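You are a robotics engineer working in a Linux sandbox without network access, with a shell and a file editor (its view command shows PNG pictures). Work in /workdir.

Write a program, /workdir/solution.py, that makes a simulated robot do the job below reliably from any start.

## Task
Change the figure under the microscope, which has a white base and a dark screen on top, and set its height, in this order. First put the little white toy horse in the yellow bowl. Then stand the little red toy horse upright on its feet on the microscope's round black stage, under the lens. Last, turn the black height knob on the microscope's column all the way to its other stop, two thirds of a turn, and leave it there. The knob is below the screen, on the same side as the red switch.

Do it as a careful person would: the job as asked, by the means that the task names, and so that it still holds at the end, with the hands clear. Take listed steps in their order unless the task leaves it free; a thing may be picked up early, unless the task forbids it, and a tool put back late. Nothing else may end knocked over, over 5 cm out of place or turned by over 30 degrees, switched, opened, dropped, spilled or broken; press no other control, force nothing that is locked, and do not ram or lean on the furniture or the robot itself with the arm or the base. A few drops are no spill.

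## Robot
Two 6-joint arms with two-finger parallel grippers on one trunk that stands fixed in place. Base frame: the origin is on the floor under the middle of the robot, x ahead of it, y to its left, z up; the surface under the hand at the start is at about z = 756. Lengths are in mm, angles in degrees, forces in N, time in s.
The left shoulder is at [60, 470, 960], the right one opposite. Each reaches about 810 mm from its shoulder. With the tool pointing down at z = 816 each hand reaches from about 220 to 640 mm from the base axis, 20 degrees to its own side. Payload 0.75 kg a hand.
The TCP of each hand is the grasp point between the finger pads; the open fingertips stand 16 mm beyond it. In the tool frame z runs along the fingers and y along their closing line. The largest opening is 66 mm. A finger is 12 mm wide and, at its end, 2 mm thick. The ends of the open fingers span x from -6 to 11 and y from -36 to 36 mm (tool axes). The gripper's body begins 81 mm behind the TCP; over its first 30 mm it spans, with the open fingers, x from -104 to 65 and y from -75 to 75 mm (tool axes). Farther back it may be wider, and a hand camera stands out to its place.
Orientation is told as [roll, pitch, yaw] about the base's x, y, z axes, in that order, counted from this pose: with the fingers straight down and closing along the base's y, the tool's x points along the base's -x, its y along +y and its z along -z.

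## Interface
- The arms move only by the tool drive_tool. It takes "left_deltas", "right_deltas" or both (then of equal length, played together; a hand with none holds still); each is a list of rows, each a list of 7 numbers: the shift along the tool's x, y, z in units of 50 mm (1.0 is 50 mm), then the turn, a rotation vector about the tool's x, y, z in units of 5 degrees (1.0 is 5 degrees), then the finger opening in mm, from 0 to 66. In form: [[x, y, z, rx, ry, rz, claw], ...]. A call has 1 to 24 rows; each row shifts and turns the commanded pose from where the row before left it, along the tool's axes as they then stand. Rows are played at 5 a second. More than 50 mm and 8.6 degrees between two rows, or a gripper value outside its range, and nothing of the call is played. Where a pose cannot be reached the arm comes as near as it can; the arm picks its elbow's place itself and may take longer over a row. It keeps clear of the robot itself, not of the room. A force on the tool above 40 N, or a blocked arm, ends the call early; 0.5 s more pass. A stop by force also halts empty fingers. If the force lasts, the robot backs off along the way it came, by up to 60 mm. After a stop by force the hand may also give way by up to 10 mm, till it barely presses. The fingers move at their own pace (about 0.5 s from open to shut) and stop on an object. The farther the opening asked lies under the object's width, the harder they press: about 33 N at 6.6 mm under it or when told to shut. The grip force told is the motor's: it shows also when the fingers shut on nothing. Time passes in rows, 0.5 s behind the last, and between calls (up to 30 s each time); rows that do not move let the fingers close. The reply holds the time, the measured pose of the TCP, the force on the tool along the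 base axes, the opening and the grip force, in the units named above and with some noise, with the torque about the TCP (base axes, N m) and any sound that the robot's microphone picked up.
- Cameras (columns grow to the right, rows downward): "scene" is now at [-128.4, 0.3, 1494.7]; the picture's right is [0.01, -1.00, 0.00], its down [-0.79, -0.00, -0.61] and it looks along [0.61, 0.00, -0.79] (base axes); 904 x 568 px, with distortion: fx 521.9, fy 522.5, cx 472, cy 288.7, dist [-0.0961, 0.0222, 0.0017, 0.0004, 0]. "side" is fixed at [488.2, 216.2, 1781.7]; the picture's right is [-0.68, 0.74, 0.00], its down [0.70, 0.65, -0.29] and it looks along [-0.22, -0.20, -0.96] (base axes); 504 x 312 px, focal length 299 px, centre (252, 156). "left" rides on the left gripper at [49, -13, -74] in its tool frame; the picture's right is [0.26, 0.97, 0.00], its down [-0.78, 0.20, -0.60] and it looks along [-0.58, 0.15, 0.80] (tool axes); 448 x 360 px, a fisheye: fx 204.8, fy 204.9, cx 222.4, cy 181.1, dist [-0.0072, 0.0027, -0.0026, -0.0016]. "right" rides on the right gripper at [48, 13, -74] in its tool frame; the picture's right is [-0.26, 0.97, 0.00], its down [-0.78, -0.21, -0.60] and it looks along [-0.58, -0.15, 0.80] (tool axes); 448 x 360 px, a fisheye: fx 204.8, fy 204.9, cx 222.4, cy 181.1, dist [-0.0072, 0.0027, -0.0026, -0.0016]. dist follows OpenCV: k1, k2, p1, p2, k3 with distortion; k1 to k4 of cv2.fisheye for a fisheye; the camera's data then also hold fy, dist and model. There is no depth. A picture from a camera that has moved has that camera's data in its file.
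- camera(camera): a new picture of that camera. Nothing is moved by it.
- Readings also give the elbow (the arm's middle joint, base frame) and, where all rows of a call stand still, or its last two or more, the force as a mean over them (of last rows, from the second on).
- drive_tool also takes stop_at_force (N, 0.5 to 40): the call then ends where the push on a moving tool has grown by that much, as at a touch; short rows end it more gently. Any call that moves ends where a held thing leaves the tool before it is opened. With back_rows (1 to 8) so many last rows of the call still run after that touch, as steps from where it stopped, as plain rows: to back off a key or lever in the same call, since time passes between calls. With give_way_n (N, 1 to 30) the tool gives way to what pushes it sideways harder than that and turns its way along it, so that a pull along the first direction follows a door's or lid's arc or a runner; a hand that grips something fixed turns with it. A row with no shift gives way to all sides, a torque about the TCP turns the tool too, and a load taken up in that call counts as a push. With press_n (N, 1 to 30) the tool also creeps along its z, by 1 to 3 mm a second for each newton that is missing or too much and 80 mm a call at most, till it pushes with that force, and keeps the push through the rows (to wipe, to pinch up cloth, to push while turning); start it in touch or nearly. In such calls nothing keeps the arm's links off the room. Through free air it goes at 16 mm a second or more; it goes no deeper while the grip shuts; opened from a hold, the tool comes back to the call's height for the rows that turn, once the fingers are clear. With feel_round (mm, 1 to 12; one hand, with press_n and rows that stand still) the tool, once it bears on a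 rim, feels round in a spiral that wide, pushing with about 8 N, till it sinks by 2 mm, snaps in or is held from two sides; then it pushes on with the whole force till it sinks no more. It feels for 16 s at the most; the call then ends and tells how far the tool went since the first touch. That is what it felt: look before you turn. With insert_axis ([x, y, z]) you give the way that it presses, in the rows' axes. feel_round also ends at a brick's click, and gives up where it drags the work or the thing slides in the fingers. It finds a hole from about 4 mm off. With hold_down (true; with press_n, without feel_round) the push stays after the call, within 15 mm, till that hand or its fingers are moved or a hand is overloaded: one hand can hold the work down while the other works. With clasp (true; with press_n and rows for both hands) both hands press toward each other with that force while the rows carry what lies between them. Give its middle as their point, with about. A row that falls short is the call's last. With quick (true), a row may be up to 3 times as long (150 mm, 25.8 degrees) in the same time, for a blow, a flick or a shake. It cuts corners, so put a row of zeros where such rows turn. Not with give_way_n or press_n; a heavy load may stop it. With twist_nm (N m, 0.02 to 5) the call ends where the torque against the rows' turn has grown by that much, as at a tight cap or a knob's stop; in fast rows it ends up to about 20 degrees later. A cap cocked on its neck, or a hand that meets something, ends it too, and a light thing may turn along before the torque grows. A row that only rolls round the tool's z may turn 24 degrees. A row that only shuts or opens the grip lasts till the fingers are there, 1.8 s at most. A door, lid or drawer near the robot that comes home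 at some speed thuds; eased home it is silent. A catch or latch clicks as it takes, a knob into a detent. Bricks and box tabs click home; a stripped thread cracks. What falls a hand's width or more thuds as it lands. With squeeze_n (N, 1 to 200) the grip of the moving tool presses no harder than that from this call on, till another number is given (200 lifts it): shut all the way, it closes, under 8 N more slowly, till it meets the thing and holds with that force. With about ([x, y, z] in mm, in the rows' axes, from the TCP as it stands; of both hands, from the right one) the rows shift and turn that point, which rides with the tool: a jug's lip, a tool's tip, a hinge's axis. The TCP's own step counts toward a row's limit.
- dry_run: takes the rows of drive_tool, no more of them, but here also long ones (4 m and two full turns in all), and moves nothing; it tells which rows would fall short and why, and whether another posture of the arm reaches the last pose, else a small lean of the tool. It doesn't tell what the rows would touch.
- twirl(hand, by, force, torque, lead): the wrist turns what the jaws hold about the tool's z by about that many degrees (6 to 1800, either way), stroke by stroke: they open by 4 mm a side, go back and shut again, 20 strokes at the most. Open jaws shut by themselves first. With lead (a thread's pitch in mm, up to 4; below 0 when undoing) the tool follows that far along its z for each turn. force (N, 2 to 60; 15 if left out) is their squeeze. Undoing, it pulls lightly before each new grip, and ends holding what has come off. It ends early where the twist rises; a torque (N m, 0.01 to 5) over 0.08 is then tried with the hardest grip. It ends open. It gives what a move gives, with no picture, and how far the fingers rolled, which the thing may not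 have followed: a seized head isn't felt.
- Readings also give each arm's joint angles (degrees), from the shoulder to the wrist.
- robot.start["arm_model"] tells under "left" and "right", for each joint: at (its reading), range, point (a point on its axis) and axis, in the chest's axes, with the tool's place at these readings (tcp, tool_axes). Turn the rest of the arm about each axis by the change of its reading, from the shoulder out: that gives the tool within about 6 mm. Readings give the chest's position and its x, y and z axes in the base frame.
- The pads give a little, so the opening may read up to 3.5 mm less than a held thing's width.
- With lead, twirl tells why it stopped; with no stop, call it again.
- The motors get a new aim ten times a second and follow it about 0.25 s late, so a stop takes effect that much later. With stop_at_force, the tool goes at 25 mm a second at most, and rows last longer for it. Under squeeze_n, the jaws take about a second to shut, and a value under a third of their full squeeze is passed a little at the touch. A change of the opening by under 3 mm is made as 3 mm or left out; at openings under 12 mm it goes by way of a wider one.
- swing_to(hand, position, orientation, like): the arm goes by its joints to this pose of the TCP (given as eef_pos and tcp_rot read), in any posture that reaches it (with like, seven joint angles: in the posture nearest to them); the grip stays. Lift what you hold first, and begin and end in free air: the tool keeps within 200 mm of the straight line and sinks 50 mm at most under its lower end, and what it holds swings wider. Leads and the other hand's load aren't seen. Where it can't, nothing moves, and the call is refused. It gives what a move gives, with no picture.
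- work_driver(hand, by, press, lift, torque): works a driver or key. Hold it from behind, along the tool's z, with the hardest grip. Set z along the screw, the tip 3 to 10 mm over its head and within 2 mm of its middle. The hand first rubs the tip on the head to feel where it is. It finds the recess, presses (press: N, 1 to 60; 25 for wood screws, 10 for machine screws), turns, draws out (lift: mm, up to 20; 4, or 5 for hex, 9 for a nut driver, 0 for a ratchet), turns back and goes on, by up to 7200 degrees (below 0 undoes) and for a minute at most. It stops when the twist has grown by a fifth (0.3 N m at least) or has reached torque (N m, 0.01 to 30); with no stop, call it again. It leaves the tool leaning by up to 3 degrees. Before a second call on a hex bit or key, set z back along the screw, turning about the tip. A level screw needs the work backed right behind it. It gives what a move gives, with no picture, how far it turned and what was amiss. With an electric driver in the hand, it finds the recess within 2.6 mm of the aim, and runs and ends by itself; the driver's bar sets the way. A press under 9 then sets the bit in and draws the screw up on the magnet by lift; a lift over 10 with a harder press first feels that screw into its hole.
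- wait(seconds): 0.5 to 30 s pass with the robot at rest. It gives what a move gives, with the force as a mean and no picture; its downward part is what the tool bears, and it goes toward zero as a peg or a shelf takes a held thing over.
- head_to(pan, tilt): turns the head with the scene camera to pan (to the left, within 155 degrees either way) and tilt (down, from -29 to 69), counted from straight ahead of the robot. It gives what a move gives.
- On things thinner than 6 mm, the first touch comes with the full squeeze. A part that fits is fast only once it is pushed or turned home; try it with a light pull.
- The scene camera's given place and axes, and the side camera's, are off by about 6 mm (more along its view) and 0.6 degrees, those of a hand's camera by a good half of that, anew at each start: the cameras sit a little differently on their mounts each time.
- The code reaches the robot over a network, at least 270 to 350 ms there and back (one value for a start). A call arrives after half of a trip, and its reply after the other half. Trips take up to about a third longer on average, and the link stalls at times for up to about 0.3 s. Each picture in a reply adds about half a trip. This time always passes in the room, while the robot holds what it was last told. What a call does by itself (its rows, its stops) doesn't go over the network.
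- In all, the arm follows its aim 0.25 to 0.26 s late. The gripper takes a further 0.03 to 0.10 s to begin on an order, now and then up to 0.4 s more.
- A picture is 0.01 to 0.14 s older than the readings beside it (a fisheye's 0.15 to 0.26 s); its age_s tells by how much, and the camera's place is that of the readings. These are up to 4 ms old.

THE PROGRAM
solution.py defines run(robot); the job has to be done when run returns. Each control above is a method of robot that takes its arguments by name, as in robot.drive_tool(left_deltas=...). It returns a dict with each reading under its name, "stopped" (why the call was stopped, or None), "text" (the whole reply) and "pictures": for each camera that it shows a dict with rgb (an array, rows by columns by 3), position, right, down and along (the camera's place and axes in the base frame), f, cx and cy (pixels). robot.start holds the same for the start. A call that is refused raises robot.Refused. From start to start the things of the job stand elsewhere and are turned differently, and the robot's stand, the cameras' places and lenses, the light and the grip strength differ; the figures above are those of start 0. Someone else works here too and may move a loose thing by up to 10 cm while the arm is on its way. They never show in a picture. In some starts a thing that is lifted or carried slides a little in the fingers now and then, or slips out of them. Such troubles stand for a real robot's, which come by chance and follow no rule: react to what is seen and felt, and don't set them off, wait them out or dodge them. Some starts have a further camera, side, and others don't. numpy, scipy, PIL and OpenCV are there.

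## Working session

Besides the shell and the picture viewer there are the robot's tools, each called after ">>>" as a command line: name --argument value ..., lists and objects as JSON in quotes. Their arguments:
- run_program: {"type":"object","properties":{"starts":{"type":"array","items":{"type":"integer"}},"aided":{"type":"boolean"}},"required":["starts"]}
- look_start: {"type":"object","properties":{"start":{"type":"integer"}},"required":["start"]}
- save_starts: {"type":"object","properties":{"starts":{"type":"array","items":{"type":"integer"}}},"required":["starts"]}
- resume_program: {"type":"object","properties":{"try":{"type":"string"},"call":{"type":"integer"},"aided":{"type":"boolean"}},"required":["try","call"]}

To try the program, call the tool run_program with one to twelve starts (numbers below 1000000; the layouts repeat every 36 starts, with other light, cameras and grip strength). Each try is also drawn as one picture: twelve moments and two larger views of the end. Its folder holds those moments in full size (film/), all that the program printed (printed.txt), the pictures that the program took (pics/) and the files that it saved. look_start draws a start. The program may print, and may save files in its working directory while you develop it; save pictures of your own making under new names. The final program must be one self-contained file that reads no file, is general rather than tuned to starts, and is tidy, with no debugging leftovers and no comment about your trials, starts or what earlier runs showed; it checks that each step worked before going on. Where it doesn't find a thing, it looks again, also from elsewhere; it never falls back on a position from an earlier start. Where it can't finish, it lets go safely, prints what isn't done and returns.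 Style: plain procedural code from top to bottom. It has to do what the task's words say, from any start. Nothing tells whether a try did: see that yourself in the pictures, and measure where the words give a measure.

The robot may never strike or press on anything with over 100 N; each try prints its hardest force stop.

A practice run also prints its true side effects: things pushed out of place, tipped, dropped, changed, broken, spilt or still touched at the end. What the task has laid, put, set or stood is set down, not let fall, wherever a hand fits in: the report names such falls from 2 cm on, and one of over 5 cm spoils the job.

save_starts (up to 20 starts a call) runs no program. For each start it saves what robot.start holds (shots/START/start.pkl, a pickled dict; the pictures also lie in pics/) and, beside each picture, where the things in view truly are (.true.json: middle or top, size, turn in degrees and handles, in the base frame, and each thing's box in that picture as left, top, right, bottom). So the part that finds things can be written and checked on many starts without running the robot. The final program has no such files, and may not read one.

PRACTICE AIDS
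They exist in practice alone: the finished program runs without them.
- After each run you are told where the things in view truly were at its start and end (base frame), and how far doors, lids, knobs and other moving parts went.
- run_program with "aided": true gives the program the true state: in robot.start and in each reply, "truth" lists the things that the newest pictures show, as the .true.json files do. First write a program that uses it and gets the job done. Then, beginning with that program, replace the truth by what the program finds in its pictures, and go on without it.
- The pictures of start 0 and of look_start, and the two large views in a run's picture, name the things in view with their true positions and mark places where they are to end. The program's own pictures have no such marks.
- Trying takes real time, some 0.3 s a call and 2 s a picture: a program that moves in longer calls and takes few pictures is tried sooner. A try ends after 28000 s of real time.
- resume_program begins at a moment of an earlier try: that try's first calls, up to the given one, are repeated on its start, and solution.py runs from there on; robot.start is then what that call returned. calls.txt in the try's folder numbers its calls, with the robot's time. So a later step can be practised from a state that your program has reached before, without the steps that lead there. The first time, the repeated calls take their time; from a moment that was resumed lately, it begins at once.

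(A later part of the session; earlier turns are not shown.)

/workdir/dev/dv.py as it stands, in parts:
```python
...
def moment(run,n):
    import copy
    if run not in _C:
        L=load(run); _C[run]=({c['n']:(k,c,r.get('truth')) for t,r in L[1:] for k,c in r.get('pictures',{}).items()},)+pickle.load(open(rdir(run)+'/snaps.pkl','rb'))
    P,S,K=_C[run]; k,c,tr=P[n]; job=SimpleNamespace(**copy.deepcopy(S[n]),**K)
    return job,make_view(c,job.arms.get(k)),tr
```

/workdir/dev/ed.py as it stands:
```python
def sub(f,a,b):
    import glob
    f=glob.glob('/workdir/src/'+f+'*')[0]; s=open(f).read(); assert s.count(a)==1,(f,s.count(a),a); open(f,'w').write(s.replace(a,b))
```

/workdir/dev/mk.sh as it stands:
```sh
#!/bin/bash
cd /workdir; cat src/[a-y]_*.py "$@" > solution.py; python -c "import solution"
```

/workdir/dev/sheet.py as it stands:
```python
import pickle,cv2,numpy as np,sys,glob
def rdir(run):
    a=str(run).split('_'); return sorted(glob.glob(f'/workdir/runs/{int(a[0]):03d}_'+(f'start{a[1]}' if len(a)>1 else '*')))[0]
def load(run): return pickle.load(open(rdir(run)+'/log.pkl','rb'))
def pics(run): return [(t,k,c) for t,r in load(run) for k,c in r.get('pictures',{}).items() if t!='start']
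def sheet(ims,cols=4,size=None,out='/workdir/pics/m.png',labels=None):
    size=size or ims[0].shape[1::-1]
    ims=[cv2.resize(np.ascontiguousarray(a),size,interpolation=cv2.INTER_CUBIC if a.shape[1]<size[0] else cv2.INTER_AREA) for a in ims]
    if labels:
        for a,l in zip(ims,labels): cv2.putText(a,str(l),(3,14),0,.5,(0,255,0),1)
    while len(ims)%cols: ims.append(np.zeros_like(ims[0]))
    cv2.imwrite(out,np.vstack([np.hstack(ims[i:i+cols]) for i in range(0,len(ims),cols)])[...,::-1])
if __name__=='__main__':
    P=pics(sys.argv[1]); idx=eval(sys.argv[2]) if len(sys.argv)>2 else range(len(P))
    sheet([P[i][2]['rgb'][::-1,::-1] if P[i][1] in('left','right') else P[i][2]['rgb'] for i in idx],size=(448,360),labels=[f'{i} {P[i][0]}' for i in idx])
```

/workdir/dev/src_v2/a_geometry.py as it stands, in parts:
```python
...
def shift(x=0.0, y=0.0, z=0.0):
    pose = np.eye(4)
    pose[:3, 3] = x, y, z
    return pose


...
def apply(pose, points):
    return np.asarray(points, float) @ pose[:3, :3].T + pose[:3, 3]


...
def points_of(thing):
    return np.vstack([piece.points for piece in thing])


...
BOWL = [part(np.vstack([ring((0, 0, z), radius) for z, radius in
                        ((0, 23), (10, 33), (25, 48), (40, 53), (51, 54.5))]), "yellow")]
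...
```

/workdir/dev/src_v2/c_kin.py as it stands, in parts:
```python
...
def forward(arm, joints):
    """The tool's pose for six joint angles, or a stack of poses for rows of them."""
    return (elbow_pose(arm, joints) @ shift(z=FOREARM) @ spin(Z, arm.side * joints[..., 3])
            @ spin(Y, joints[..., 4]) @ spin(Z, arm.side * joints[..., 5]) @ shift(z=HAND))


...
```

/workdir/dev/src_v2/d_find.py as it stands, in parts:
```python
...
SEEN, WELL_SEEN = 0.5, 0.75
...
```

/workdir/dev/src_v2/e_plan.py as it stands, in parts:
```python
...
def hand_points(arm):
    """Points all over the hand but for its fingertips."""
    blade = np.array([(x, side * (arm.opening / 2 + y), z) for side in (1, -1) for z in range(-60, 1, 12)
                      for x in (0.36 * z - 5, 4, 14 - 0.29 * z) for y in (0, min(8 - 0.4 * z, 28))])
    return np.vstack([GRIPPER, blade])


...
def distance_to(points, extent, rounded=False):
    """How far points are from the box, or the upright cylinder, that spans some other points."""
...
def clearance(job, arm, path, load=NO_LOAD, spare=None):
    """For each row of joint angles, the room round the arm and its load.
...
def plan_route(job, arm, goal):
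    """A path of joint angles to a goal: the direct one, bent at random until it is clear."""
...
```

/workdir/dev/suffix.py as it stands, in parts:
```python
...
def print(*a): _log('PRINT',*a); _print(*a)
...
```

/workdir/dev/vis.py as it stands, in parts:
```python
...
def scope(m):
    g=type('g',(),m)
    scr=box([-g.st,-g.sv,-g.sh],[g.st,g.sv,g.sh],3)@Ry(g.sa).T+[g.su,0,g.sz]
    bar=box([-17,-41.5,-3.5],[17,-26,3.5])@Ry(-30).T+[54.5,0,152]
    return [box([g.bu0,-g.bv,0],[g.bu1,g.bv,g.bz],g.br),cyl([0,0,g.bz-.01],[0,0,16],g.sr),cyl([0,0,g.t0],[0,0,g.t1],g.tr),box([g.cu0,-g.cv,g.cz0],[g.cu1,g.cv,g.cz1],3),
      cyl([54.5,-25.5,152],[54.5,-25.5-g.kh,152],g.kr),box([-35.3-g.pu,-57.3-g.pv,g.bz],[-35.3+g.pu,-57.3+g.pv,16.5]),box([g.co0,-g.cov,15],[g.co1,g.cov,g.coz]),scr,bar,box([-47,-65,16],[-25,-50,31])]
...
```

```bash
cd /workdir/dev; cat > u12.py <<'E'
from dv import *
L=load(sys.argv[1])
for t,r in L[int(sys.argv[2]):int(sys.argv[3])]:
    for x in r.get('truth',[]):
        if sys.argv[4] in x['name']: print(t,r['time'],{k:v for k,v in x.items() if k in('centre','yaw','tilt','foot_top_z')})
E
python u12.py 17_1822 23 40 bowl; python multi.py "17_1822:26,28"; python -c "
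import pickle;s=pickle.load(open('/workdir/shots/0/start.pkl','rb'));print(s.keys());print(s['text'][:200])"
```

```text
23 follow 72.1 {'centre': [442.0, 208.0, 782.0], 'yaw': -118.0, 'tilt': 0, 'foot_top_z': [756.0, 807.0]}
24 follow 73.9 {'centre': [442.0, 208.0, 782.0], 'yaw': -118.0, 'tilt': 0, 'foot_top_z': [756.0, 807.0]}
25 follow 77.3 {'centre': [442.0, 208.0, 782.0], 'yaw': -118.0, 'tilt': 0, 'foot_top_z': [756.0, 807.0]}
dict_keys(['stopped', 'text', 'time', 'left_eef_pos', 'left_tcp_rot', 'left_ft_force', 'left_moment', 'left_finger_gap', 'left_gripper_force', 'left_joint angles', 'left_elbow', 'right_eef_pos', 'right_tcp_rot', 'right_ft_force', 'right_moment', 'right_finger_gap', 'right_gripper_force', 'right_joint angles', 'right_elbow', 'chest position', 'chest axes', 'head pan, tilt', 'pictures', 'arm_model'])
time: 0.0
left_eef_pos: [270.5, 105.5, 1082.2]
left_tcp_rot: [0.7, 0.4, 0.0]
left_ft_force: [0.3, -0.5, 0.8]
left_moment: [0.04, 0.03, 0.01]
left_finger_gap: 66.1
left_gripper_force: 0.0
left_joint anTraceback (most recent call last):
  File "/workdir/dev/u12.py", line 5, in <module>
    if sys.argv[4] in x['name']: print(t,r['time'],{k:v for k,v in x.items() if k in('centre','yaw','tilt','foot_top_z')})
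                                         ~^^^^^^^^
KeyError: 'time'
```

View /workdir/pics/m.png

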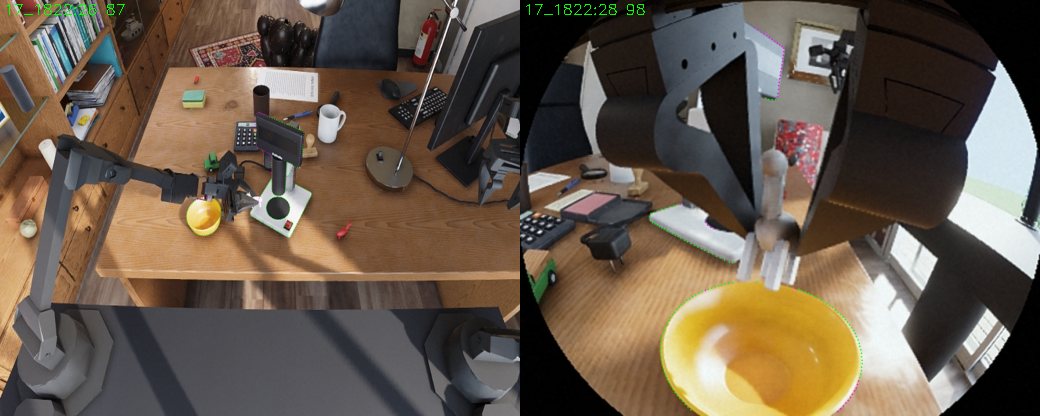

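```bash
cd /workdir/dev; sed -i "s/r\['time'\]/r.get('time')/" u12.py; python u12.py 17_1822 23 40 bowl; cat > u13.py <<'E'
from dv import *
job,view,tr=moment('17_1822',26)
job2,view2,tr=moment('17_1822',28)
arm=job.arms['left']; goal=job2.arms['left'].joints+arm.bias
print(job.places['bowl'][:3,3], job.scope[:3,3], arm.bias, job2.arms['left'].bias)
p=plan_route(job,arm,goal)
bowl=shift(442,208,756)
for q in p:
    T=forward(arm,q); pts=apply(T,hand_points(arm)); d=distance_to(apply(inv(bowl),pts),points_of(BOWL),True); i=d.argmin()
    print(T[:3,3],q,round(d[i]),hand_points(arm)[i])
E
python u13.py
```

```text
23 follow 72.1 {'centre': [442.0, 208.0, 782.0], 'yaw': -118.0, 'tilt': 0, 'foot_top_z': [756.0, 807.0]}
24 follow 73.9 {'centre': [442.0, 208.0, 782.0], 'yaw': -118.0, 'tilt': 0, 'foot_top_z': [756.0, 807.0]}
25 follow 77.3 {'centre': [442.0, 208.0, 782.0], 'yaw': -118.0, 'tilt': 0, 'foot_top_z': [756.0, 807.0]}
26 put_white_in_bowl None {'centre': [442.0, 208.0, 782.0], 'yaw': -118.0, 'tilt': 0, 'foot_top_z': [756.0, 807.0]}
27 follow 83.7 {'centre': [443.0, 212.0, 782.0], 'yaw': -115.0, 'tilt': 0, 'foot_top_z': [756.0, 807.0]}
28 take_bearings None {'centre': [443.0, 212.0, 782.0], 'yaw': -115.0, 'tilt': 0, 'foot_top_z': [756.0, 807.0]}
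29 follow 92.9 {'centre': [443.0, 212.0, 782.0], 'yaw': -115.0, 'tilt': 0, 'foot_top_z': [756.0, 807.0]}
30 follow 94.8 {'centre': [443.0, 212.0, 782.0], 'yaw': -115.0, 'tilt': 0, 'foot_top_z': [756.0, 807.0]}
31 take_bearings None {'centre': [443.0, 212.0, 782.0], 'yaw': -115.0, 'tilt': 0, 'foot_top_z': [756.0, 807.0]}
32 follow 99.8 {'centre': [443.0, 212.0, 782.0], 'yaw': -115.0, 'tilt': 0, 'foot_top_z': [756.0, 807.0]}
33 let_go 101.5 {'centre': [443.0, 212.0, 782.0], 'yaw': -115.0, 'tilt': 0, 'foot_top_z': [756.0, 807.0]}
34 let_go 103.0 {'centre': [443.0, 212.0, 782.0], 'yaw': -115.0, 'tilt': 0, 'foot_top_z': [756.0, 807.0]}
35 follow 104.9 {'centre': [443.0, 212.0, 782.0], 'yaw': -115.0, 'tilt': 0, 'foot_top_z': [756.0, 807.0]}
36 follow 106.8 {'centre': [443.0, 212.0, 782.0], 'yaw': -115.0, 'tilt': 0, 'foot_top_z': [756.0, 807.0]}
37 follow 110.0 {'centre': [443.0, 212.0, 782.0], 'yaw': -115.0, 'tilt': 0, 'foot_top_z': [756.0, 807.0]}
38 take_bearings None {'centre': [443.0, 212.0, 782.0], 'yaw': -115.0, 'tilt': 0, 'foot_top_z': [756.0, 807.0]}
39 follow 117.2 {'centre': [443.0, 212.0, 782.0], 'yaw': -115.0, 'tilt': 0, 'foot_top_z': [756.0, 807.0]}
[448.4 215.5 756. ] [495.4 -20.8 756. ] [-0.3 -0.3  0.3 -1.1 -1.9  1.3] [-0.3 -0.3  0.3 -1.1 -1.9  1.3]
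[481.   54.3 825.8] [ 31.8  44.3  94.2 -73.3 -43.3  43.5] 2 [ 65.3 -12.5 -82.4]
[497.   68.2 846.1] [ 28.9  43.   92.5 -78.3 -45.9  49.5] 12 [ 65.3   0.  -82.4]
[506.6  80.8 862. ] [ 26.6  41.8  91.1 -83.1 -48.2  55.4] 27 [ 65.3   0.  -82.4]
[507.6  89.4 871.8] [ 25.2  40.7  90.4 -87.6 -50.2  60.8] 37 [ 65.3  12.5 -82.4]
[500.7  93.8 875.2] [ 24.8  39.7  90.6 -91.6 -51.7  65.4] 42 [ 65.3  25.  -82.4]
[489.2  97.  873.9] [ 24.8  38.8  91.6 -94.8 -52.9  68.7] 42 [ 65.3  25.  -82.4]
[477.7 102.9 870.3] [ 24.6  37.8  93.4 -97.1 -53.7  70.2] 40 [ 65.3  25.  -82.4]
[470.2 114.7 866.9] [ 23.7  36.7  95.6 -98.8 -54.4  69.9] 39 [ 65.3  25.  -82.4]
[468.5 133.3 865.6] [  21.8   35.3   97.9 -100.   -55.1   67.9] 39 [ 65.3  25.  -82.4]
[471.4 156.9 866.9] [  19.    33.9  100.  -101.3  -55.9   64.9] 44 [ 60.3  25.  -75.6]
[475.6 181.7 870.4] [  16.    32.3  101.5 -103.5  -56.9   62. ] 51 [14.  8.  0.]
[477.1 202.6 874.6] [  13.6   30.8  102.1 -107.1  -57.9   60.3] 55 [14.  8.  0.]
[473.6 215.6 877.9] [  12.6   29.3  101.7 -112.7  -59.    60.4] 59 [14.  8.  0.]
[465.3 220.  879.4] [  13.4   28.1  100.5 -120.2  -60.    62.9] 62 [14. -8.  0.]
[454.6 218.5 879.6] [  15.8   27.    98.4 -129.4  -61.    67.4] 63 [14. -8.  0.]
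[445.5 215.5 880.4] [  19.1   26.    96.  -139.6  -62.    73.1] 65 [14. -8.  0.]
```

```bash
cd /workdir/dev; cat > e2.py <<'E'
from ed import sub
sub('e',"""            room = clearance(job, arm, path, load, what).min()
            total = (cost + 0.3 * max(0, wanted - room) ** 2 + max(0, 20 - spare_range)""","""            room = clearance(job, arm, path, load, what)
            lack = np.maximum(wanted - room, 0) ** 2
            total = (cost + 0.2 * (lack.max() + lack.mean()) + max(0, 20 - spare_range)""")
sub('e',"if room > 3 and","if room.min() > 3 and")
sub('d',"SEEN, WELL_SEEN = 0.5, 0.75","SEEN, WELL_SEEN = 0.5, 0.7")
E
python e2.py; cd ..; dev/mk.sh dev/suffix.py
```

```text
(no output)
```

>>> run_program --starts '[20]'

```text
start 20: the program ran to its end; ended at 300 s after 108 calls; force stops 0; side effects: none; picture: runs/018_start20/film.png
truly, at the start (base frame, mm): toy horse middle [441.0, -72.0, 795.0], turned 90.0 degrees; trinket bowl middle [393.0, 113.0, 782.0], turned 7.0 degrees; toy horse middle [448.0, -253.0, 779.0], turned -49.0 degrees; coin microscope stage top [441.0, -77.0, 772.0], turned -120.0 degrees; coin microscope focus dial middle [472.0, -133.0, 908.0], turned to 0.0 degrees (shut 0.0, open 240.0); coin microscope middle [462.0, -89.0, 901.0], turned -120.0 degrees; coin microscope lamp switch middle [380.0, -108.0, 777.0], turned to -0.0 degrees (shut 0.0, open 40.0); coin microscope plug middle [555.0, 60.0, 777.0], turned 89.0 degrees; desk lamp arm middle [596.0, -184.0, 1292.0], turned to 0.1 degrees (shut -15.0, open 35.0); coin microscope cord middle [598.0, -15.0, 770.0]; model lorry middle [620.0, 150.0, 776.0], turned 110.0 degrees
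truly, at the end (base frame, mm): toy horse middle [395.0, 125.0, 786.0], turned 73.0 degrees; trinket bowl middle [393.0, 113.0, 782.0], turned 7.0 degrees; toy horse middle [445.0, -80.0, 795.0], turned -13.0 degrees; coin microscope stage top [441.0, -77.0, 772.0], turned -120.0 degrees; coin microscope focus dial middle [472.0, -133.0, 908.0], turned to 240.0 degrees (shut 0.0, open 240.0)
truly, parts that move: coin microscope focus dial turns from 0 (shut) to 240 (open) degrees: 0 at the start, 0 to 240 on the way, 240 at the end; coin microscope lamp switch turns from 0 (shut) to 40 (open) degrees: -0 at the start, -0 to -0 on the way, -0 at the end; desk lamp arm turns from -15 (shut) to 35 (open) degrees: 0.1 at the start, 0.1 to 0.1 on the way, 0.1 at the end; calculator plus key slides from 0 (shut) to 2 (open) mm: -0 at the start, -0 to -0 on the way, -0 at the end; calculator equals key slides from 0 (shut) to 2 (open) mm: -0 at the start, -0 to -0 on the way, -0 at the end; calculator point key slides from 0 (shut) to 2 (open) mm: -0 at the start, -0 to -0 on the way, -0 at the end; calculator zero key slides from 0 (shut) to 2 (open) mm: -0 at the start, -0 to -0 on the way, -0 at the end; calculator minus key slides from 0 (shut) to 2 (open) mm: -0 at the start, -0 to -0 on the way, -0 at the end
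Done
```

>>> run_program --starts '[24,25,3621,7222,10823,14400,18001,21602,25203,28804,32405,36006]'

```text
start 24: the program ran to its end; ended at 262 s after 95 calls; force stops 0; side effects: none; picture: runs/019_start24/film.png
truly, at the start (base frame, mm): toy horse middle [491.0, 28.0, 795.0], turned 90.0 degrees; trinket bowl middle [526.0, 276.0, 782.0], turned -128.0 degrees; toy horse middle [526.0, -154.0, 779.0], turned 75.0 degrees; coin microscope stage top [491.0, 23.0, 772.0], turned -120.0 degrees; coin microscope focus dial middle [522.0, -33.0, 908.0], turned to 0.0 degrees (shut 0.0, open 240.0); coin microscope middle [512.0, 10.0, 901.0], turned -120.0 degrees; coin microscope lamp switch middle [430.0, -9.0, 777.0], turned to -0.0 degrees (shut 0.0, open 40.0); coin microscope plug middle [605.0, 160.0, 777.0], turned 89.0 degrees; desk lamp arm middle [646.0, -84.0, 1292.0], turned to 0.1 degrees (shut -15.0, open 35.0); coin microscope cord middle [648.0, 85.0, 770.0]
truly, at the end (base frame, mm): toy horse middle [519.0, 287.0, 786.0], turned 112.0 degrees; trinket bowl middle [526.0, 276.0, 782.0], turned -128.0 degrees; toy horse middle [494.0, 22.0, 795.0], turned 5.0 degrees; coin microscope stage top [491.0, 22.0, 772.0], turned -120.0 degrees; coin microscope focus dial middle [522.0, -34.0, 908.0], turned to 240.0 degrees (shut 0.0, open 240.0)
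truly, parts that move: coin microscope focus dial turns from 0 (shut) to 240 (open) degrees: 0 at the start, 0 to 240 on the way, 240 at the end; coin microscope lamp switch turns from 0 (shut) to 40 (open) degrees: -0 at the start, -0 to -0 on the way, -0 at the end; desk lamp arm turns from -15 (shut) to 35 (open) degrees: 0.1 at the start, 0.1 to 0.1 on the way, 0.1 at the end; calculator zero key slides from 0 (shut) to 2 (open) mm: -0 at the start, -0 to -0 on the way, -0 at the end; calculator point key slides from 0 (shut) to 2 (open) mm: -0 at the start, -0 to -0 on the way, -0 at the end; calculator equals key slides from 0 (shut) to 2 (open) mm: -0 at the start, -0 to -0 on the way, -0 at the end; calculator one key slides from 0 (shut) to 2 (open) mm: -0 at the start, -0 to -0 on the way, -0 at the end; calculator two key slides from 0 (shut) to 2 (open) mm: -0 at the start, -0 to -0 on the way, -0 at the end
Done

start 25: the program ran to its end; ended at 118 s after 40 calls; force stops 0; side effects: lead horse is still touched; picture: runs/019_start25/film.png
truly, at the start (base frame, mm): toy horse middle [441.0, -22.0, 795.0], turned 90.0 degrees; trinket bowl middle [419.0, 202.0, 782.0], turned 57.0 degrees; toy horse middle [484.0, -345.0, 779.0], turned -118.0 degrees; coin microscope stage top [441.0, -27.0, 772.0], turned -120.0 degrees; coin microscope middle [462.0, -40.0, 901.0], turned -120.0 degrees; coin microscope lamp switch middle [380.0, -59.0, 777.0], turned to -0.0 degrees (shut 0.0, open 40.0); desk lamp arm middle [596.0, -134.0, 1292.0], turned to 0.1 degrees (shut -15.0, open 35.0); rubber stamp middle [670.0, -150.0, 795.0], turned 100.0 degrees; coin microscope plug middle [555.0, 110.0, 777.0], turned 89.0 degrees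; coin microscope cord middle [598.0, 35.0, 770.0]; desk lamp middle [605.0, -450.0, 1041.0], turned 90.0 degrees; desk lamp switch middle [642.0, -420.0, 783.0], turned to -0.0 degrees (shut 0.0, open 40.0); ink pad middle [670.0, -29.0, 764.0], turned 91.0 degrees
truly, at the end (base frame, mm): toy horse middle [407.0, 45.0, 819.0], turned 111.0 degrees; trinket bowl middle [419.0, 202.0, 782.0], turned 57.0 degrees; toy horse middle [484.0, -345.0, 779.0], turned -118.0 degrees; coin microscope stage top [441.0, -27.0, 772.0], turned -120.0 degrees; coin microscope middle [462.0, -40.0, 901.0], turned -120.0 degrees; coin microscope lamp switch middle [380.0, -59.0, 777.0], turned to -0.0 degrees (shut 0.0, open 40.0); coin microscope plug middle [555.0, 110.0, 777.0], turned 89.0 degrees; coin microscope cord middle [598.0, 35.0, 770.0]; model lorry middle [620.0, 200.0, 776.0], turned 110.0 degrees; ink pad middle [670.0, -29.0, 764.0], turned 91.0 degrees; calculator plus key middle [702.0, 62.0, 771.0], slid to -0.0 (shut 0.0, open 2.0); calculator equals key middle [702.0, 84.0, 771.0], slid to -0.0 (shut 0.0, open 2.0); calculator point key middle [702.0, 106.0, 771.0], slid to -0.0 (shut 0.0, open 2.0); calculator zero key middle [702.0, 128.0, 771.0], slid to -0.0 (shut 0.0, open 2.0); calculator minus key middle [724.0, 62.0, 771.0], slid to -0.0 (shut 0.0, open 2.0); calculator three key middle [724.0, 84.0, 771.0], slid to -0.0 (shut 0.0, open 2.0)
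truly, parts that move: coin microscope lamp switch turns from 0 (shut) to 40 (open) degrees: -0 at the start, -0 to -0 on the way, -0 at the end; desk lamp arm turns from -15 (shut) to 35 (open) degrees: 0.1 at the start, 0.1 to 0.1 on the way, 0.1 at the end; desk lamp switch turns from 0 (shut) to 40 (open) degrees: -0 at the start, -0 to -0 on the way, -0 at the end; calculator point key slides from 0 (shut) to 2 (open) mm: -0 at the start, -0 to -0 on the way, -0 at the end; calculator zero key slides from 0 (shut) to 2 (open) mm: -0 at the start, -0 to -0 on the way, -0 at the end; calculator equals key slides from 0 (shut) to 2 (open) mm: -0 at the start, -0 to -0 on the way, -0 at the end; calculator plus key slides from 0 (shut) to 2 (open) mm: -0 at the start, -0 to -0 on the way, -0 at the end; calculator two key slides from 0 (shut) to 2 (open) mm: -0 at the start, -0 to -0 on the way, -0 at the end
put_white_in_bowl: the hand cannot get to the bowl
put_white_in_bowl: the hand cannot get to the bowl
put_white_in_bowl: the hand cannot get to the bowl
put_white_in_bowl: the hand cannot get to the bowl
put_white_in_bowl: the hand cannot get to the bowl
put_white_in_bowl: the hand cannot get to the bowl
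Not done put_white_in_bowl

start 3621: the program ran to its end; ended at 284 s after 105 calls; force stops 0; side effects: none; picture: runs/019_start3621/film.png
truly, at the start (base frame, mm): toy horse middle [441.0, -22.0, 795.0], turned 90.0 degrees; trinket bowl middle [406.0, 147.0, 782.0], turned 98.0 degrees; toy horse middle [410.0, -315.0, 779.0], turned -132.0 degrees; coin microscope stage top [441.0, -27.0, 772.0], turned -120.0 degrees; coin microscope focus dial middle [472.0, -83.0, 908.0], turned to 0.0 degrees (shut 0.0, open 240.0); coin microscope middle [462.0, -40.0, 901.0], turned -120.0 degrees; coin microscope lamp switch middle [380.0, -59.0, 777.0], turned to -0.0 degrees (shut 0.0, open 40.0); coin microscope plug middle [555.0, 110.0, 777.0], turned 89.0 degrees; desk lamp arm middle [596.0, -134.0, 1292.0], turned to 0.1 degrees (shut -15.0, open 35.0); coin microscope cord middle [598.0, 35.0, 770.0]; model lorry middle [620.0, 200.0, 776.0], turned 110.0 degrees; calculator equals key middle [702.0, 84.0, 771.0], slid to -0.0 (shut 0.0, open 2.0); calculator point key middle [702.0, 106.0, 771.0], slid to -0.0 (shut 0.0, open 2.0); calculator plus key middle [702.0, 62.0, 771.0], slid to -0.0 (shut 0.0, open 2.0); calculator zero key middle [702.0, 128.0, 771.0], slid to -0.0 (shut 0.0, open 2.0); ink pad middle [670.0, -29.0, 764.0], turned 91.0 degrees
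truly, at the end (base frame, mm): toy horse middle [409.0, 147.0, 772.0], turned 115.0 degrees; trinket bowl middle [407.0, 145.0, 782.0], turned 95.0 degrees; toy horse middle [434.0, -28.0, 795.0], turned -164.0 degrees; coin microscope stage top [441.0, -27.0, 772.0], turned -119.0 degrees; coin microscope focus dial middle [473.0, -83.0, 908.0], turned to 240.0 degrees (shut 0.0, open 240.0)
truly, parts that move: coin microscope focus dial turns from 0 (shut) to 240 (open) degrees: 0 at the start, 0 to 240 on the way, 240 at the end; coin microscope lamp switch turns from 0 (shut) to 40 (open) degrees: -0 at the start, -0 to -0 on the way, -0 at the end; desk lamp arm turns from -15 (shut) to 35 (open) degrees: 0.1 at the start, 0.1 to 0.1 on the way, 0.1 at the end; calculator equals key slides from 0 (shut) to 2 (open) mm: -0 at the start, -0 to -0 on the way, -0 at the end; calculator point key slides from 0 (shut) to 2 (open) mm: -0 at the start, -0 to -0 on the way, -0 at the end; calculator plus key slides from 0 (shut) to 2 (open) mm: -0 at the start, -0 to -0 on the way, -0 at the end; calculator zero key slides from 0 (shut) to 2 (open) mm: -0 at the start, -0 to -0 on the way, -0 at the end; calculator three key slides from 0 (shut) to 2 (open) mm: -0 at the start, -0 to -0 on the way, -0 at the end
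Done

start 7222: the program ran to its end; ended at 295 s after 110 calls; force stops 0; side effects: none; picture: runs/019_start7222/film.png
truly, at the start (base frame, mm): toy horse middle [491.0, -21.0, 795.0], turned 90.0 degrees; trinket bowl middle [442.0, 208.0, 782.0], turned -118.0 degrees; toy horse middle [412.0, -234.0, 779.0], turned -66.0 degrees; coin microscope stage top [491.0, -27.0, 772.0], turned -120.0 degrees; coin microscope focus dial middle [522.0, -83.0, 908.0], turned to 0.0 degrees (shut 0.0, open 240.0); coin microscope middle [512.0, -39.0, 901.0], turned -120.0 degrees; coin microscope lamp switch middle [430.0, -58.0, 777.0], turned to -0.0 degrees (shut 0.0, open 40.0); coin microscope plug middle [605.0, 110.0, 777.0], turned 89.0 degrees; desk lamp arm middle [646.0, -134.0, 1292.0], turned to 0.1 degrees (shut -15.0, open 35.0); coin microscope cord middle [648.0, 35.0, 770.0]; rubber stamp middle [720.0, -150.0, 795.0], turned 100.0 degrees; model lorry middle [670.0, 200.0, 776.0], turned 110.0 degrees
truly, at the end (base frame, mm): toy horse middle [440.0, 211.0, 772.0], turned 69.0 degrees; trinket bowl middle [442.0, 208.0, 782.0], turned -118.0 degrees; toy horse middle [487.0, -30.0, 795.0], turned -164.0 degrees; coin microscope stage top [491.0, -28.0, 772.0], turned -119.0 degrees; coin microscope focus dial middle [523.0, -84.0, 908.0], turned to 240.0 degrees (shut 0.0, open 240.0)
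truly, parts that move: coin microscope focus dial turns from 0 (shut) to 240 (open) degrees: 0 at the start, 0 to 240 on the way, 240 at the end; coin microscope lamp switch turns from 0 (shut) to 40 (open) degrees: -0 at the start, -0 to -0 on the way, -0 at the end; desk lamp arm turns from -15 (shut) to 35 (open) degrees: 0.1 at the start, 0.1 to 0.1 on the way, 0.1 at the end; calculator point key slides from 0 (shut) to 2 (open) mm: -0 at the start, -0 to -0 on the way, -0 at the end; calculator equals key slides from 0 (shut) to 2 (open) mm: -0 at the start, -0 to -0 on the way, -0 at the end; calculator plus key slides from 0 (shut) to 2 (open) mm: -0 at the start, -0 to -0 on the way, -0 at the end; calculator minus key slides from 0 (shut) to 2 (open) mm: -0 at the start, -0 to -0 on the way, -0 at the end; calculator three key slides from 0 (shut) to 2 (open) mm: -0 at the start, -0 to -0 on the way, -0 at the end
Done

start 10823: the program ran to its end; ended at 112 s after 38 calls; force stops 0; side effects: lead horse is still touched; picture: runs/019_start10823/film.png
truly, at the start (base frame, mm): toy horse middle [441.0, -22.0, 795.0], turned 90.0 degrees; trinket bowl middle [412.0, 267.0, 782.0], turned 126.0 degrees; toy horse middle [455.0, -296.0, 779.0], turned -113.0 degrees; coin microscope stage top [441.0, -27.0, 772.0], turned -120.0 degrees; coin microscope focus dial middle [472.0, -83.0, 908.0], turned to 0.0 degrees (shut 0.0, open 240.0); coin microscope middle [462.0, -39.0, 901.0], turned -120.0 degrees; coin microscope lamp switch middle [380.0, -58.0, 777.0], turned to -0.0 degrees (shut 0.0, open 40.0); desk lamp arm middle [596.0, -134.0, 1292.0], turned to 0.1 degrees (shut -15.0, open 35.0); rubber stamp middle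 [670.0, -150.0, 795.0], turned 100.0 degrees; coin microscope plug middle [555.0, 110.0, 777.0], turned 89.0 degrees; coin microscope cord middle [598.0, 35.0, 770.0]; desk lamp middle [605.0, -450.0, 1041.0], turned 90.0 degrees; desk lamp switch middle [642.0, -420.0, 783.0], turned to -0.0 degrees (shut 0.0, open 40.0); ink pad middle [670.0, -29.0, 764.0], turned 91.0 degrees
truly, at the end (base frame, mm): toy horse middle [408.0, 40.0, 821.0], turned 110.0 degrees; trinket bowl middle [412.0, 267.0, 782.0], turned 126.0 degrees; toy horse middle [455.0, -296.0, 779.0], turned -113.0 degrees; coin microscope stage top [441.0, -27.0, 772.0], turned -120.0 degrees; coin microscope focus dial middle [472.0, -83.0, 908.0], turned to 0.0 degrees (shut 0.0, open 240.0); coin microscope middle [462.0, -39.0, 901.0], turned -120.0 degrees; coin microscope lamp switch middle [380.0, -58.0, 777.0], turned to -0.0 degrees (shut 0.0, open 40.0); coin microscope plug middle [555.0, 110.0, 777.0], turned 89.0 degrees; coin microscope cord middle [598.0, 35.0, 770.0]; model lorry middle [620.0, 200.0, 776.0], turned 110.0 degrees; ink pad middle [670.0, -29.0, 764.0], turned 91.0 degrees; calculator plus key middle [702.0, 62.0, 771.0], slid to -0.0 (shut 0.0, open 2.0); calculator equals key middle [702.0, 84.0, 771.0], slid to -0.0 (shut 0.0, open 2.0); calculator point key middle [702.0, 106.0, 771.0], slid to -0.0 (shut 0.0, open 2.0); calculator zero key middle [702.0, 128.0, 771.0], slid to -0.0 (shut 0.0, open 2.0); calculator three key middle [724.0, 84.0, 771.0], slid to -0.0 (shut 0.0, open 2.0)
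truly, parts that move: coin microscope focus dial turns from 0 (shut) to 240 (open) degrees: 0 at the start, 0 to 0 on the way, 0 at the end; coin microscope lamp switch turns from 0 (shut) to 40 (open) degrees: -0 at the start, -0 to -0 on the way, -0 at the end; desk lamp arm turns from -15 (shut) to 35 (open) degrees: 0.1 at the start, 0.1 to 0.1 on the way, 0.1 at the end; desk lamp switch turns from 0 (shut) to 40 (open) degrees: -0 at the start, -0 to -0 on the way, -0 at the end; calculator point key slides from 0 (shut) to 2 (open) mm: -0 at the start, -0 to -0 on the way, -0 at the end; calculator equals key slides from 0 (shut) to 2 (open) mm: -0 at the start, -0 to -0 on the way, -0 at the end; calculator zero key slides from 0 (shut) to 2 (open) mm: -0 at the start, -0 to -0 on the way, -0 at the end; calculator plus key slides from 0 (shut) to 2 (open) mm: -0 at the start, -0 to -0 on the way, -0 at the end
put_white_in_bowl: the hand cannot get to the bowl
put_white_in_bowl: the hand cannot get to the bowl
put_white_in_bowl: the hand cannot get to the bowl
put_white_in_bowl: the hand cannot get to the bowl
put_white_in_bowl: the hand cannot get to the bowl
put_white_in_bowl: the hand cannot get to the bowl
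Not done put_white_in_bowl

start 14400: the program ran to its end; ended at 262 s after 96 calls; force stops 0; side effects: none; picture: runs/019_start14400/film.png
truly, at the start (base frame, mm): toy horse middle [491.0, -22.0, 795.0], turned 90.0 degrees; trinket bowl middle [477.0, 324.0, 782.0], turned -43.0 degrees; toy horse middle [347.0, -273.0, 779.0], turned 11.0 degrees; coin microscope stage top [491.0, -27.0, 772.0], turned -120.0 degrees; coin microscope focus dial middle [522.0, -83.0, 908.0], turned to 0.0 degrees (shut 0.0, open 240.0); coin microscope middle [512.0, -40.0, 901.0], turned -120.0 degrees; coin microscope lamp switch middle [430.0, -59.0, 777.0], turned to -0.0 degrees (shut 0.0, open 40.0); coin microscope plug middle [605.0, 110.0, 777.0], turned 89.0 degrees; coin microscope cord middle [648.0, 35.0, 770.0]; model lorry middle [670.0, 200.0, 776.0], turned 110.0 degrees; desk lamp arm middle [646.0, -134.0, 1292.0], turned to 0.1 degrees (shut -15.0, open 35.0)
truly, at the end (base frame, mm): toy horse middle [477.0, 332.0, 786.0], turned 101.0 degrees; trinket bowl middle [477.0, 324.0, 782.0], turned -43.0 degrees; toy horse middle [491.0, -33.0, 795.0], turned -68.0 degrees; coin microscope stage top [491.0, -28.0, 772.0], turned -119.0 degrees
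truly, parts that move: coin microscope focus dial turns from 0 (shut) to 240 (open) degrees: 0 at the start, 0 to 240 on the way, 240 at the end; coin microscope lamp switch turns from 0 (shut) to 40 (open) degrees: -0 at the start, -0 to -0 on the way, -0 at the end; desk lamp arm turns from -15 (shut) to 35 (open) degrees: 0.1 at the start, 0.1 to 0.1 on the way, 0.1 at the end; calculator zero key slides from 0 (shut) to 2 (open) mm: -0 at the start, -0 to -0 on the way, -0 at the end; calculator point key slides from 0 (shut) to 2 (open) mm: -0 at the start, -0 to -0 on the way, -0 at the end; calculator equals key slides from 0 (shut) to 2 (open) mm: -0 at the start, -0 to -0 on the way, -0 at the end; calculator plus key slides from 0 (shut) to 2 (open) mm: -0 at the start, -0 to -0 on the way, -0 at the end; calculator one key slides from 0 (shut) to 2 (open) mm: -0 at the start, -0 to -0 on the way, -0 at the end
Done

start 18001: the program ran to its end; ended at 287 s after 98 calls; force stops 0; side effects: none; picture: runs/019_start18001/film.png
truly, at the start (base frame, mm): toy horse middle [441.0, -72.0, 795.0], turned 90.0 degrees; trinket bowl middle [361.0, 217.0, 782.0], turned 0.0 degrees; toy horse middle [466.0, -240.0, 779.0], turned -62.0 degrees; coin microscope stage top [441.0, -77.0, 772.0], turned -120.0 degrees; coin microscope focus dial middle [472.0, -133.0, 908.0], turned to 0.0 degrees (shut 0.0, open 240.0); coin microscope middle [462.0, -90.0, 901.0], turned -120.0 degrees; coin microscope lamp switch middle [380.0, -109.0, 777.0], turned to -0.0 degrees (shut 0.0, open 40.0); coin microscope plug middle [555.0, 60.0, 777.0], turned 89.0 degrees; desk lamp arm middle [596.0, -184.0, 1292.0], turned to 0.1 degrees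 (shut -15.0, open 35.0); desk lamp middle [605.0, -500.0, 1041.0], turned 90.0 degrees; rubber stamp middle [670.0, -200.0, 795.0], turned 100.0 degrees; coin microscope cord middle [598.0, -15.0, 770.0]; desk lamp switch middle [642.0, -470.0, 783.0], turned to -0.0 degrees (shut 0.0, open 40.0); model lorry middle [620.0, 150.0, 776.0], turned 110.0 degrees; mug middle [770.0, -300.0, 803.0], turned -70.0 degrees; calculator zero key middle [702.0, 78.0, 771.0], slid to -0.0 (shut 0.0, open 2.0)
truly, at the end (base frame, mm): toy horse middle [367.0, 232.0, 786.0], turned 63.0 degrees; trinket bowl middle [361.0, 217.0, 782.0], turned 1.0 degrees; toy horse middle [435.0, -77.0, 795.0], turned 170.0 degrees; coin microscope stage top [441.0, -79.0, 772.0], turned -120.0 degrees; coin microscope focus dial middle [472.0, -135.0, 908.0], turned to 240.0 degrees (shut 0.0, open 240.0)
truly, parts that move: coin microscope focus dial turns from 0 (shut) to 240 (open) degrees: 0 at the start, 0 to 240 on the way, 240 at the end; coin microscope lamp switch turns from 0 (shut) to 40 (open) degrees: -0 at the start, -0 to -0 on the way, -0 at the end; desk lamp arm turns from -15 (shut) to 35 (open) degrees: 0.1 at the start, 0.1 to 0.1 on the way, 0.1 at the end; desk lamp switch turns from 0 (shut) to 40 (open) degrees: -0 at the start, -0 to -0 on the way, -0 at the end; calculator zero key slides from 0 (shut) to 2 (open) mm: -0 at the start, -0 to -0 on the way, -0 at the end; calculator point key slides from 0 (shut) to 2 (open) mm: -0 at the start, -0 to -0 on the way, -0 at the end; calculator equals key slides from 0 (shut) to 2 (open) mm: -0 at the start, -0 to -0 on the way, -0 at the end; calculator plus key slides from 0 (shut) to 2 (open) mm: -0 at the start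, -0 to -0 on the way, -0 at the end
Done

start 21602: the program ran to its end; ended at 287 s after 106 calls; force stops 0; side effects: none; picture: runs/019_start21602/film.png
truly, at the start (base frame, mm): toy horse middle [491.0, -21.0, 795.0], turned 90.0 degrees; trinket bowl middle [455.0, 268.0, 782.0], turned -34.0 degrees; toy horse middle [393.0, -300.0, 779.0], turned 56.0 degrees; coin microscope stage top [491.0, -27.0, 772.0], turned -120.0 degrees; coin microscope focus dial middle [522.0, -83.0, 908.0], turned to 0.0 degrees (shut 0.0, open 240.0); coin microscope middle [512.0, -39.0, 901.0], turned -120.0 degrees; coin microscope lamp switch middle [430.0, -58.0, 777.0], turned to -0.0 degrees (shut 0.0, open 40.0); coin microscope plug middle [605.0, 110.0, 777.0], turned 89.0 degrees; coin microscope cord middle [648.0, 35.0, 770.0]; desk lamp arm middle [646.0, -134.0, 1292.0], turned to 0.1 degrees (shut -15.0, open 35.0); model lorry middle [670.0, 200.0, 776.0], turned 110.0 degrees
truly, at the end (base frame, mm): toy horse middle [458.0, 282.0, 786.0], turned 86.0 degrees; trinket bowl middle [455.0, 268.0, 782.0], turned -34.0 degrees; toy horse middle [495.0, -25.0, 795.0], turned 8.0 degrees; coin microscope stage top [491.0, -27.0, 772.0], turned -119.0 degrees; coin microscope focus dial middle [522.0, -83.0, 908.0], turned to 240.0 degrees (shut 0.0, open 240.0)
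truly, parts that move: coin microscope focus dial turns from 0 (shut) to 240 (open) degrees: 0 at the start, 0 to 240 on the way, 240 at the end; coin microscope lamp switch turns from 0 (shut) to 40 (open) degrees: -0 at the start, -0 to -0 on the way, -0 at the end; desk lamp arm turns from -15 (shut) to 35 (open) degrees: 0.1 at the start, 0.1 to 0.1 on the way, 0.1 at the end; calculator zero key slides from 0 (shut) to 2 (open) mm: -0 at the start, -0 to -0 on the way, -0 at the end; calculator point key slides from 0 (shut) to 2 (open) mm: -0 at the start, -0 to -0 on the way, -0 at the end; calculator equals key slides from 0 (shut) to 2 (open) mm: -0 at the start, -0 to -0 on the way, -0 at the end; calculator plus key slides from 0 (shut) to 2 (open) mm: -0 at the start, -0 to -0 on the way, -0 at the end; calculator one key slides from 0 (shut) to 2 (open) mm: -0 at the start, -0 to -0 on the way, -0 at the end
Done

start 25203: the program ran to its end; ended at 276 s after 101 calls; force stops 0; side effects: none; picture: runs/019_start25203/film.png
truly, at the start (base frame, mm): toy horse middle [491.0, -22.0, 795.0], turned 90.0 degrees; trinket bowl middle [468.0, 282.0, 782.0], turned -51.0 degrees; toy horse middle [379.0, -269.0, 779.0], turned 152.0 degrees; coin microscope stage top [491.0, -27.0, 772.0], turned -120.0 degrees; coin microscope focus dial middle [522.0, -83.0, 908.0], turned to 0.0 degrees (shut 0.0, open 240.0); coin microscope middle [512.0, -40.0, 901.0], turned -120.0 degrees; coin microscope lamp switch middle [430.0, -59.0, 777.0], turned to -0.0 degrees (shut 0.0, open 40.0); coin microscope plug middle [605.0, 110.0, 777.0], turned 89.0 degrees; desk lamp arm middle [646.0, -134.0, 1292.0], turned to 0.1 degrees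 (shut -15.0, open 35.0); coin microscope cord middle [648.0, 35.0, 770.0]; model lorry middle [670.0, 200.0, 776.0], turned 110.0 degrees
truly, at the end (base frame, mm): toy horse middle [464.0, 295.0, 786.0], turned 108.0 degrees; trinket bowl middle [468.0, 282.0, 782.0], turned -51.0 degrees; toy horse middle [485.0, -28.0, 795.0], turned -171.0 degrees; coin microscope stage top [491.0, -27.0, 772.0], turned -119.0 degrees; coin microscope focus dial middle [523.0, -83.0, 908.0], turned to 240.0 degrees (shut 0.0, open 240.0)
truly, parts that move: coin microscope focus dial turns from 0 (shut) to 240 (open) degrees: 0 at the start, 0 to 240 on the way, 240 at the end; coin microscope lamp switch turns from 0 (shut) to 40 (open) degrees: -0 at the start, -0 to -0 on the way, -0 at the end; desk lamp arm turns from -15 (shut) to 35 (open) degrees: 0.1 at the start, 0.1 to 0.1 on the way, 0.1 at the end; calculator plus key slides from 0 (shut) to 2 (open) mm: -0 at the start, -0 to -0 on the way, -0 at the end; calculator two key slides from 0 (shut) to 2 (open) mm: -0 at the start, -0 to -0 on the way, -0 at the end; calculator three key slides from 0 (shut) to 2 (open) mm: -0 at the start, -0 to -0 on the way, -0 at the end; calculator six key slides from 0 (shut) to 2 (open) mm: -0 at the start, -0 to -0 on the way, -0 at the end; calculator equals key slides from 0 (shut) to 2 (open) mm: -0 at the start, -0 to -0 on the way, -0 at the end
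Done

start 28804: the program ran to its end; ended at 293 s after 106 calls; force stops 0; side effects: none; picture: runs/019_start28804/film.png
truly, at the start (base frame, mm): toy horse middle [391.0, -22.0, 795.0], turned 90.0 degrees; trinket bowl middle [307.0, 212.0, 782.0], turned -114.0 degrees; toy horse middle [421.0, -386.0, 779.0], turned 29.0 degrees; coin microscope stage top [391.0, -27.0, 772.0], turned -120.0 degrees; coin microscope focus dial middle [422.0, -83.0, 908.0], turned to 0.0 degrees (shut 0.0, open 240.0); coin microscope middle [412.0, -40.0, 901.0], turned -120.0 degrees; coin microscope lamp switch middle [330.0, -59.0, 777.0], turned to -0.0 degrees (shut 0.0, open 40.0); desk lamp arm middle [546.0, -134.0, 1292.0], turned to 0.1 degrees (shut -15.0, open 35.0); coin microscope plug middle [505.0, 110.0, 777.0], turned 89.0 degrees; desk lamp middle [555.0, -450.0, 1041.0], turned 90.0 degrees; desk lamp switch middle [592.0, -420.0, 783.0], turned to -0.0 degrees (shut 0.0, open 40.0); rubber stamp middle [620.0, -150.0, 795.0], turned 100.0 degrees; coin microscope cord middle [548.0, 35.0, 770.0]; model lorry middle [570.0, 200.0, 776.0], turned 110.0 degrees; mug middle [720.0, -250.0, 803.0], turned -70.0 degrees
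truly, at the end (base frame, mm): toy horse middle [309.0, 222.0, 786.0], turned 68.0 degrees; trinket bowl middle [307.0, 212.0, 782.0], turned -114.0 degrees; toy horse middle [397.0, -29.0, 795.0], turned -1.0 degrees; coin microscope stage top [392.0, -29.0, 772.0], turned -119.0 degrees; coin microscope focus dial middle [424.0, -85.0, 908.0], turned to 240.0 degrees (shut 0.0, open 240.0); desk lamp middle [555.0, -450.0, 1041.0], turned 90.0 degrees
truly, parts that move: coin microscope focus dial turns from 0 (shut) to 240 (open) degrees: 0 at the start, 0 to 240 on the way, 240 at the end; coin microscope lamp switch turns from 0 (shut) to 40 (open) degrees: -0 at the start, -0 to -0 on the way, -0 at the end; desk lamp arm turns from -15 (shut) to 35 (open) degrees: 0.1 at the start, 0.1 to 0.1 on the way, 0.1 at the end; desk lamp switch turns from 0 (shut) to 40 (open) degrees: -0 at the start, -0 to -0 on the way, -0 at the end; calculator plus key slides from 0 (shut) to 2 (open) mm: -0 at the start, -0 to -0 on the way, -0 at the end; calculator equals key slides from 0 (shut) to 2 (open) mm: -0 at the start, -0 to -0 on the way, -0 at the end; calculator point key slides from 0 (shut) to 2 (open) mm: -0 at the start, -0 to -0 on the way, -0 at the end; calculator zero key slides from 0 (shut) to 2 (open) mm: -0 at the start, -0 to -0 on the way, -0 at the end
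Done

start 32405: the program ran to its end; ended at 291 s after 103 calls; force stops 0; side effects: none; picture: runs/019_start32405/film.png
truly, at the start (base frame, mm): toy horse middle [441.0, -22.0, 795.0], turned 90.0 degrees; trinket bowl middle [379.0, 192.0, 782.0], turned -38.0 degrees; toy horse middle [313.0, -202.0, 779.0], turned -120.0 degrees; coin microscope stage top [441.0, -27.0, 772.0], turned -120.0 degrees; coin microscope focus dial middle [472.0, -83.0, 908.0], turned to 0.0 degrees (shut 0.0, open 240.0); coin microscope middle [462.0, -40.0, 901.0], turned -120.0 degrees; coin microscope lamp switch middle [380.0, -59.0, 777.0], turned to -0.0 degrees (shut 0.0, open 40.0); desk lamp arm middle [596.0, -134.0, 1292.0], turned to 0.1 degrees (shut -15.0, open 35.0); coin microscope plug middle [555.0, 110.0, 777.0], turned 89.0 degrees
truly, at the end (base frame, mm): toy horse middle [383.0, 207.0, 786.0], turned 85.0 degrees; trinket bowl middle [379.0, 192.0, 782.0], turned -38.0 degrees; toy horse middle [442.0, -28.0, 795.0], turned -178.0 degrees; coin microscope stage top [441.0, -27.0, 772.0], turned -120.0 degrees; coin microscope focus dial middle [472.0, -83.0, 908.0], turned to 240.0 degrees (shut 0.0, open 240.0)
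truly, parts that move: coin microscope focus dial turns from 0 (shut) to 240 (open) degrees: 0 at the start, 0 to 240 on the way, 240 at the end; coin microscope lamp switch turns from 0 (shut) to 40 (open) degrees: -0 at the start, -0 to -0 on the way, -0 at the end; desk lamp arm turns from -15 (shut) to 35 (open) degrees: 0.1 at the start, 0.1 to 0.1 on the way, 0.1 at the end; calculator point key slides from 0 (shut) to 2 (open) mm: -0 at the start, -0 to -0 on the way, -0 at the end; calculator zero key slides from 0 (shut) to 2 (open) mm: -0 at the start, -0 to -0 on the way, -0 at the end; calculator equals key slides from 0 (shut) to 2 (open) mm: -0 at the start, -0 to -0 on the way, -0 at the end; calculator plus key slides from 0 (shut) to 2 (open) mm: -0 at the start, -0 to -0 on the way, -0 at the end; calculator two key slides from 0 (shut) to 2 (open) mm: -0 at the start, -0 to -0 on the way, -0 at the end
Done

start 36006: the program ran to its end; ended at 278 s after 101 calls; force stops 0; side effects: none; picture: runs/019_start36006/film.png
truly, at the start (base frame, mm): toy horse middle [441.0, -22.0, 795.0], turned 90.0 degrees; trinket bowl middle [458.0, 249.0, 782.0], turned 162.0 degrees; toy horse middle [401.0, -264.0, 779.0], turned -152.0 degrees; coin microscope stage top [441.0, -27.0, 772.0], turned -120.0 degrees; coin microscope focus dial middle [472.0, -83.0, 908.0], turned to 0.0 degrees (shut 0.0, open 240.0); coin microscope middle [462.0, -39.0, 901.0], turned -120.0 degrees; coin microscope lamp switch middle [380.0, -58.0, 777.0], turned to -0.0 degrees (shut 0.0, open 40.0); coin microscope plug middle [555.0, 110.0, 777.0], turned 89.0 degrees; coin microscope cord middle [598.0, 35.0, 770.0]; model lorry middle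 [620.0, 200.0, 776.0], turned 110.0 degrees; desk lamp arm middle [596.0, -134.0, 1292.0], turned to 0.1 degrees (shut -15.0, open 35.0); rubber stamp middle [670.0, -150.0, 795.0], turned 100.0 degrees; calculator zero key middle [702.0, 128.0, 771.0], slid to -0.0 (shut 0.0, open 2.0)
truly, at the end (base frame, mm): toy horse middle [451.0, 261.0, 786.0], turned 118.0 degrees; trinket bowl middle [458.0, 249.0, 782.0], turned 162.0 degrees; toy horse middle [434.0, -28.0, 795.0], turned -168.0 degrees; coin microscope stage top [441.0, -27.0, 772.0], turned -119.0 degrees; coin microscope focus dial middle [473.0, -83.0, 908.0], turned to 240.0 degrees (shut 0.0, open 240.0)
truly, parts that move: coin microscope focus dial turns from 0 (shut) to 240 (open) degrees: 0 at the start, 0 to 240 on the way, 240 at the end; coin microscope lamp switch turns from 0 (shut) to 40 (open) degrees: -0 at the start, -0 to -0 on the way, -0 at the end; desk lamp arm turns from -15 (shut) to 35 (open) degrees: 0.1 at the start, 0.1 to 0.1 on the way, 0.1 at the end; calculator zero key slides from 0 (shut) to 2 (open) mm: -0 at the start, -0 to -0 on the way, -0 at the end; calculator point key slides from 0 (shut) to 2 (open) mm: -0 at the start, -0 to -0 on the way, -0 at the end; calculator equals key slides from 0 (shut) to 2 (open) mm: -0 at the start, -0 to -0 on the way, -0 at the end; calculator plus key slides from 0 (shut) to 2 (open) mm: -0 at the start, -0 to -0 on the way, -0 at the end; calculator two key slides from 0 (shut) to 2 (open) mm: -0 at the start, -0 to -0 on the way, -0 at the end
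Done
```

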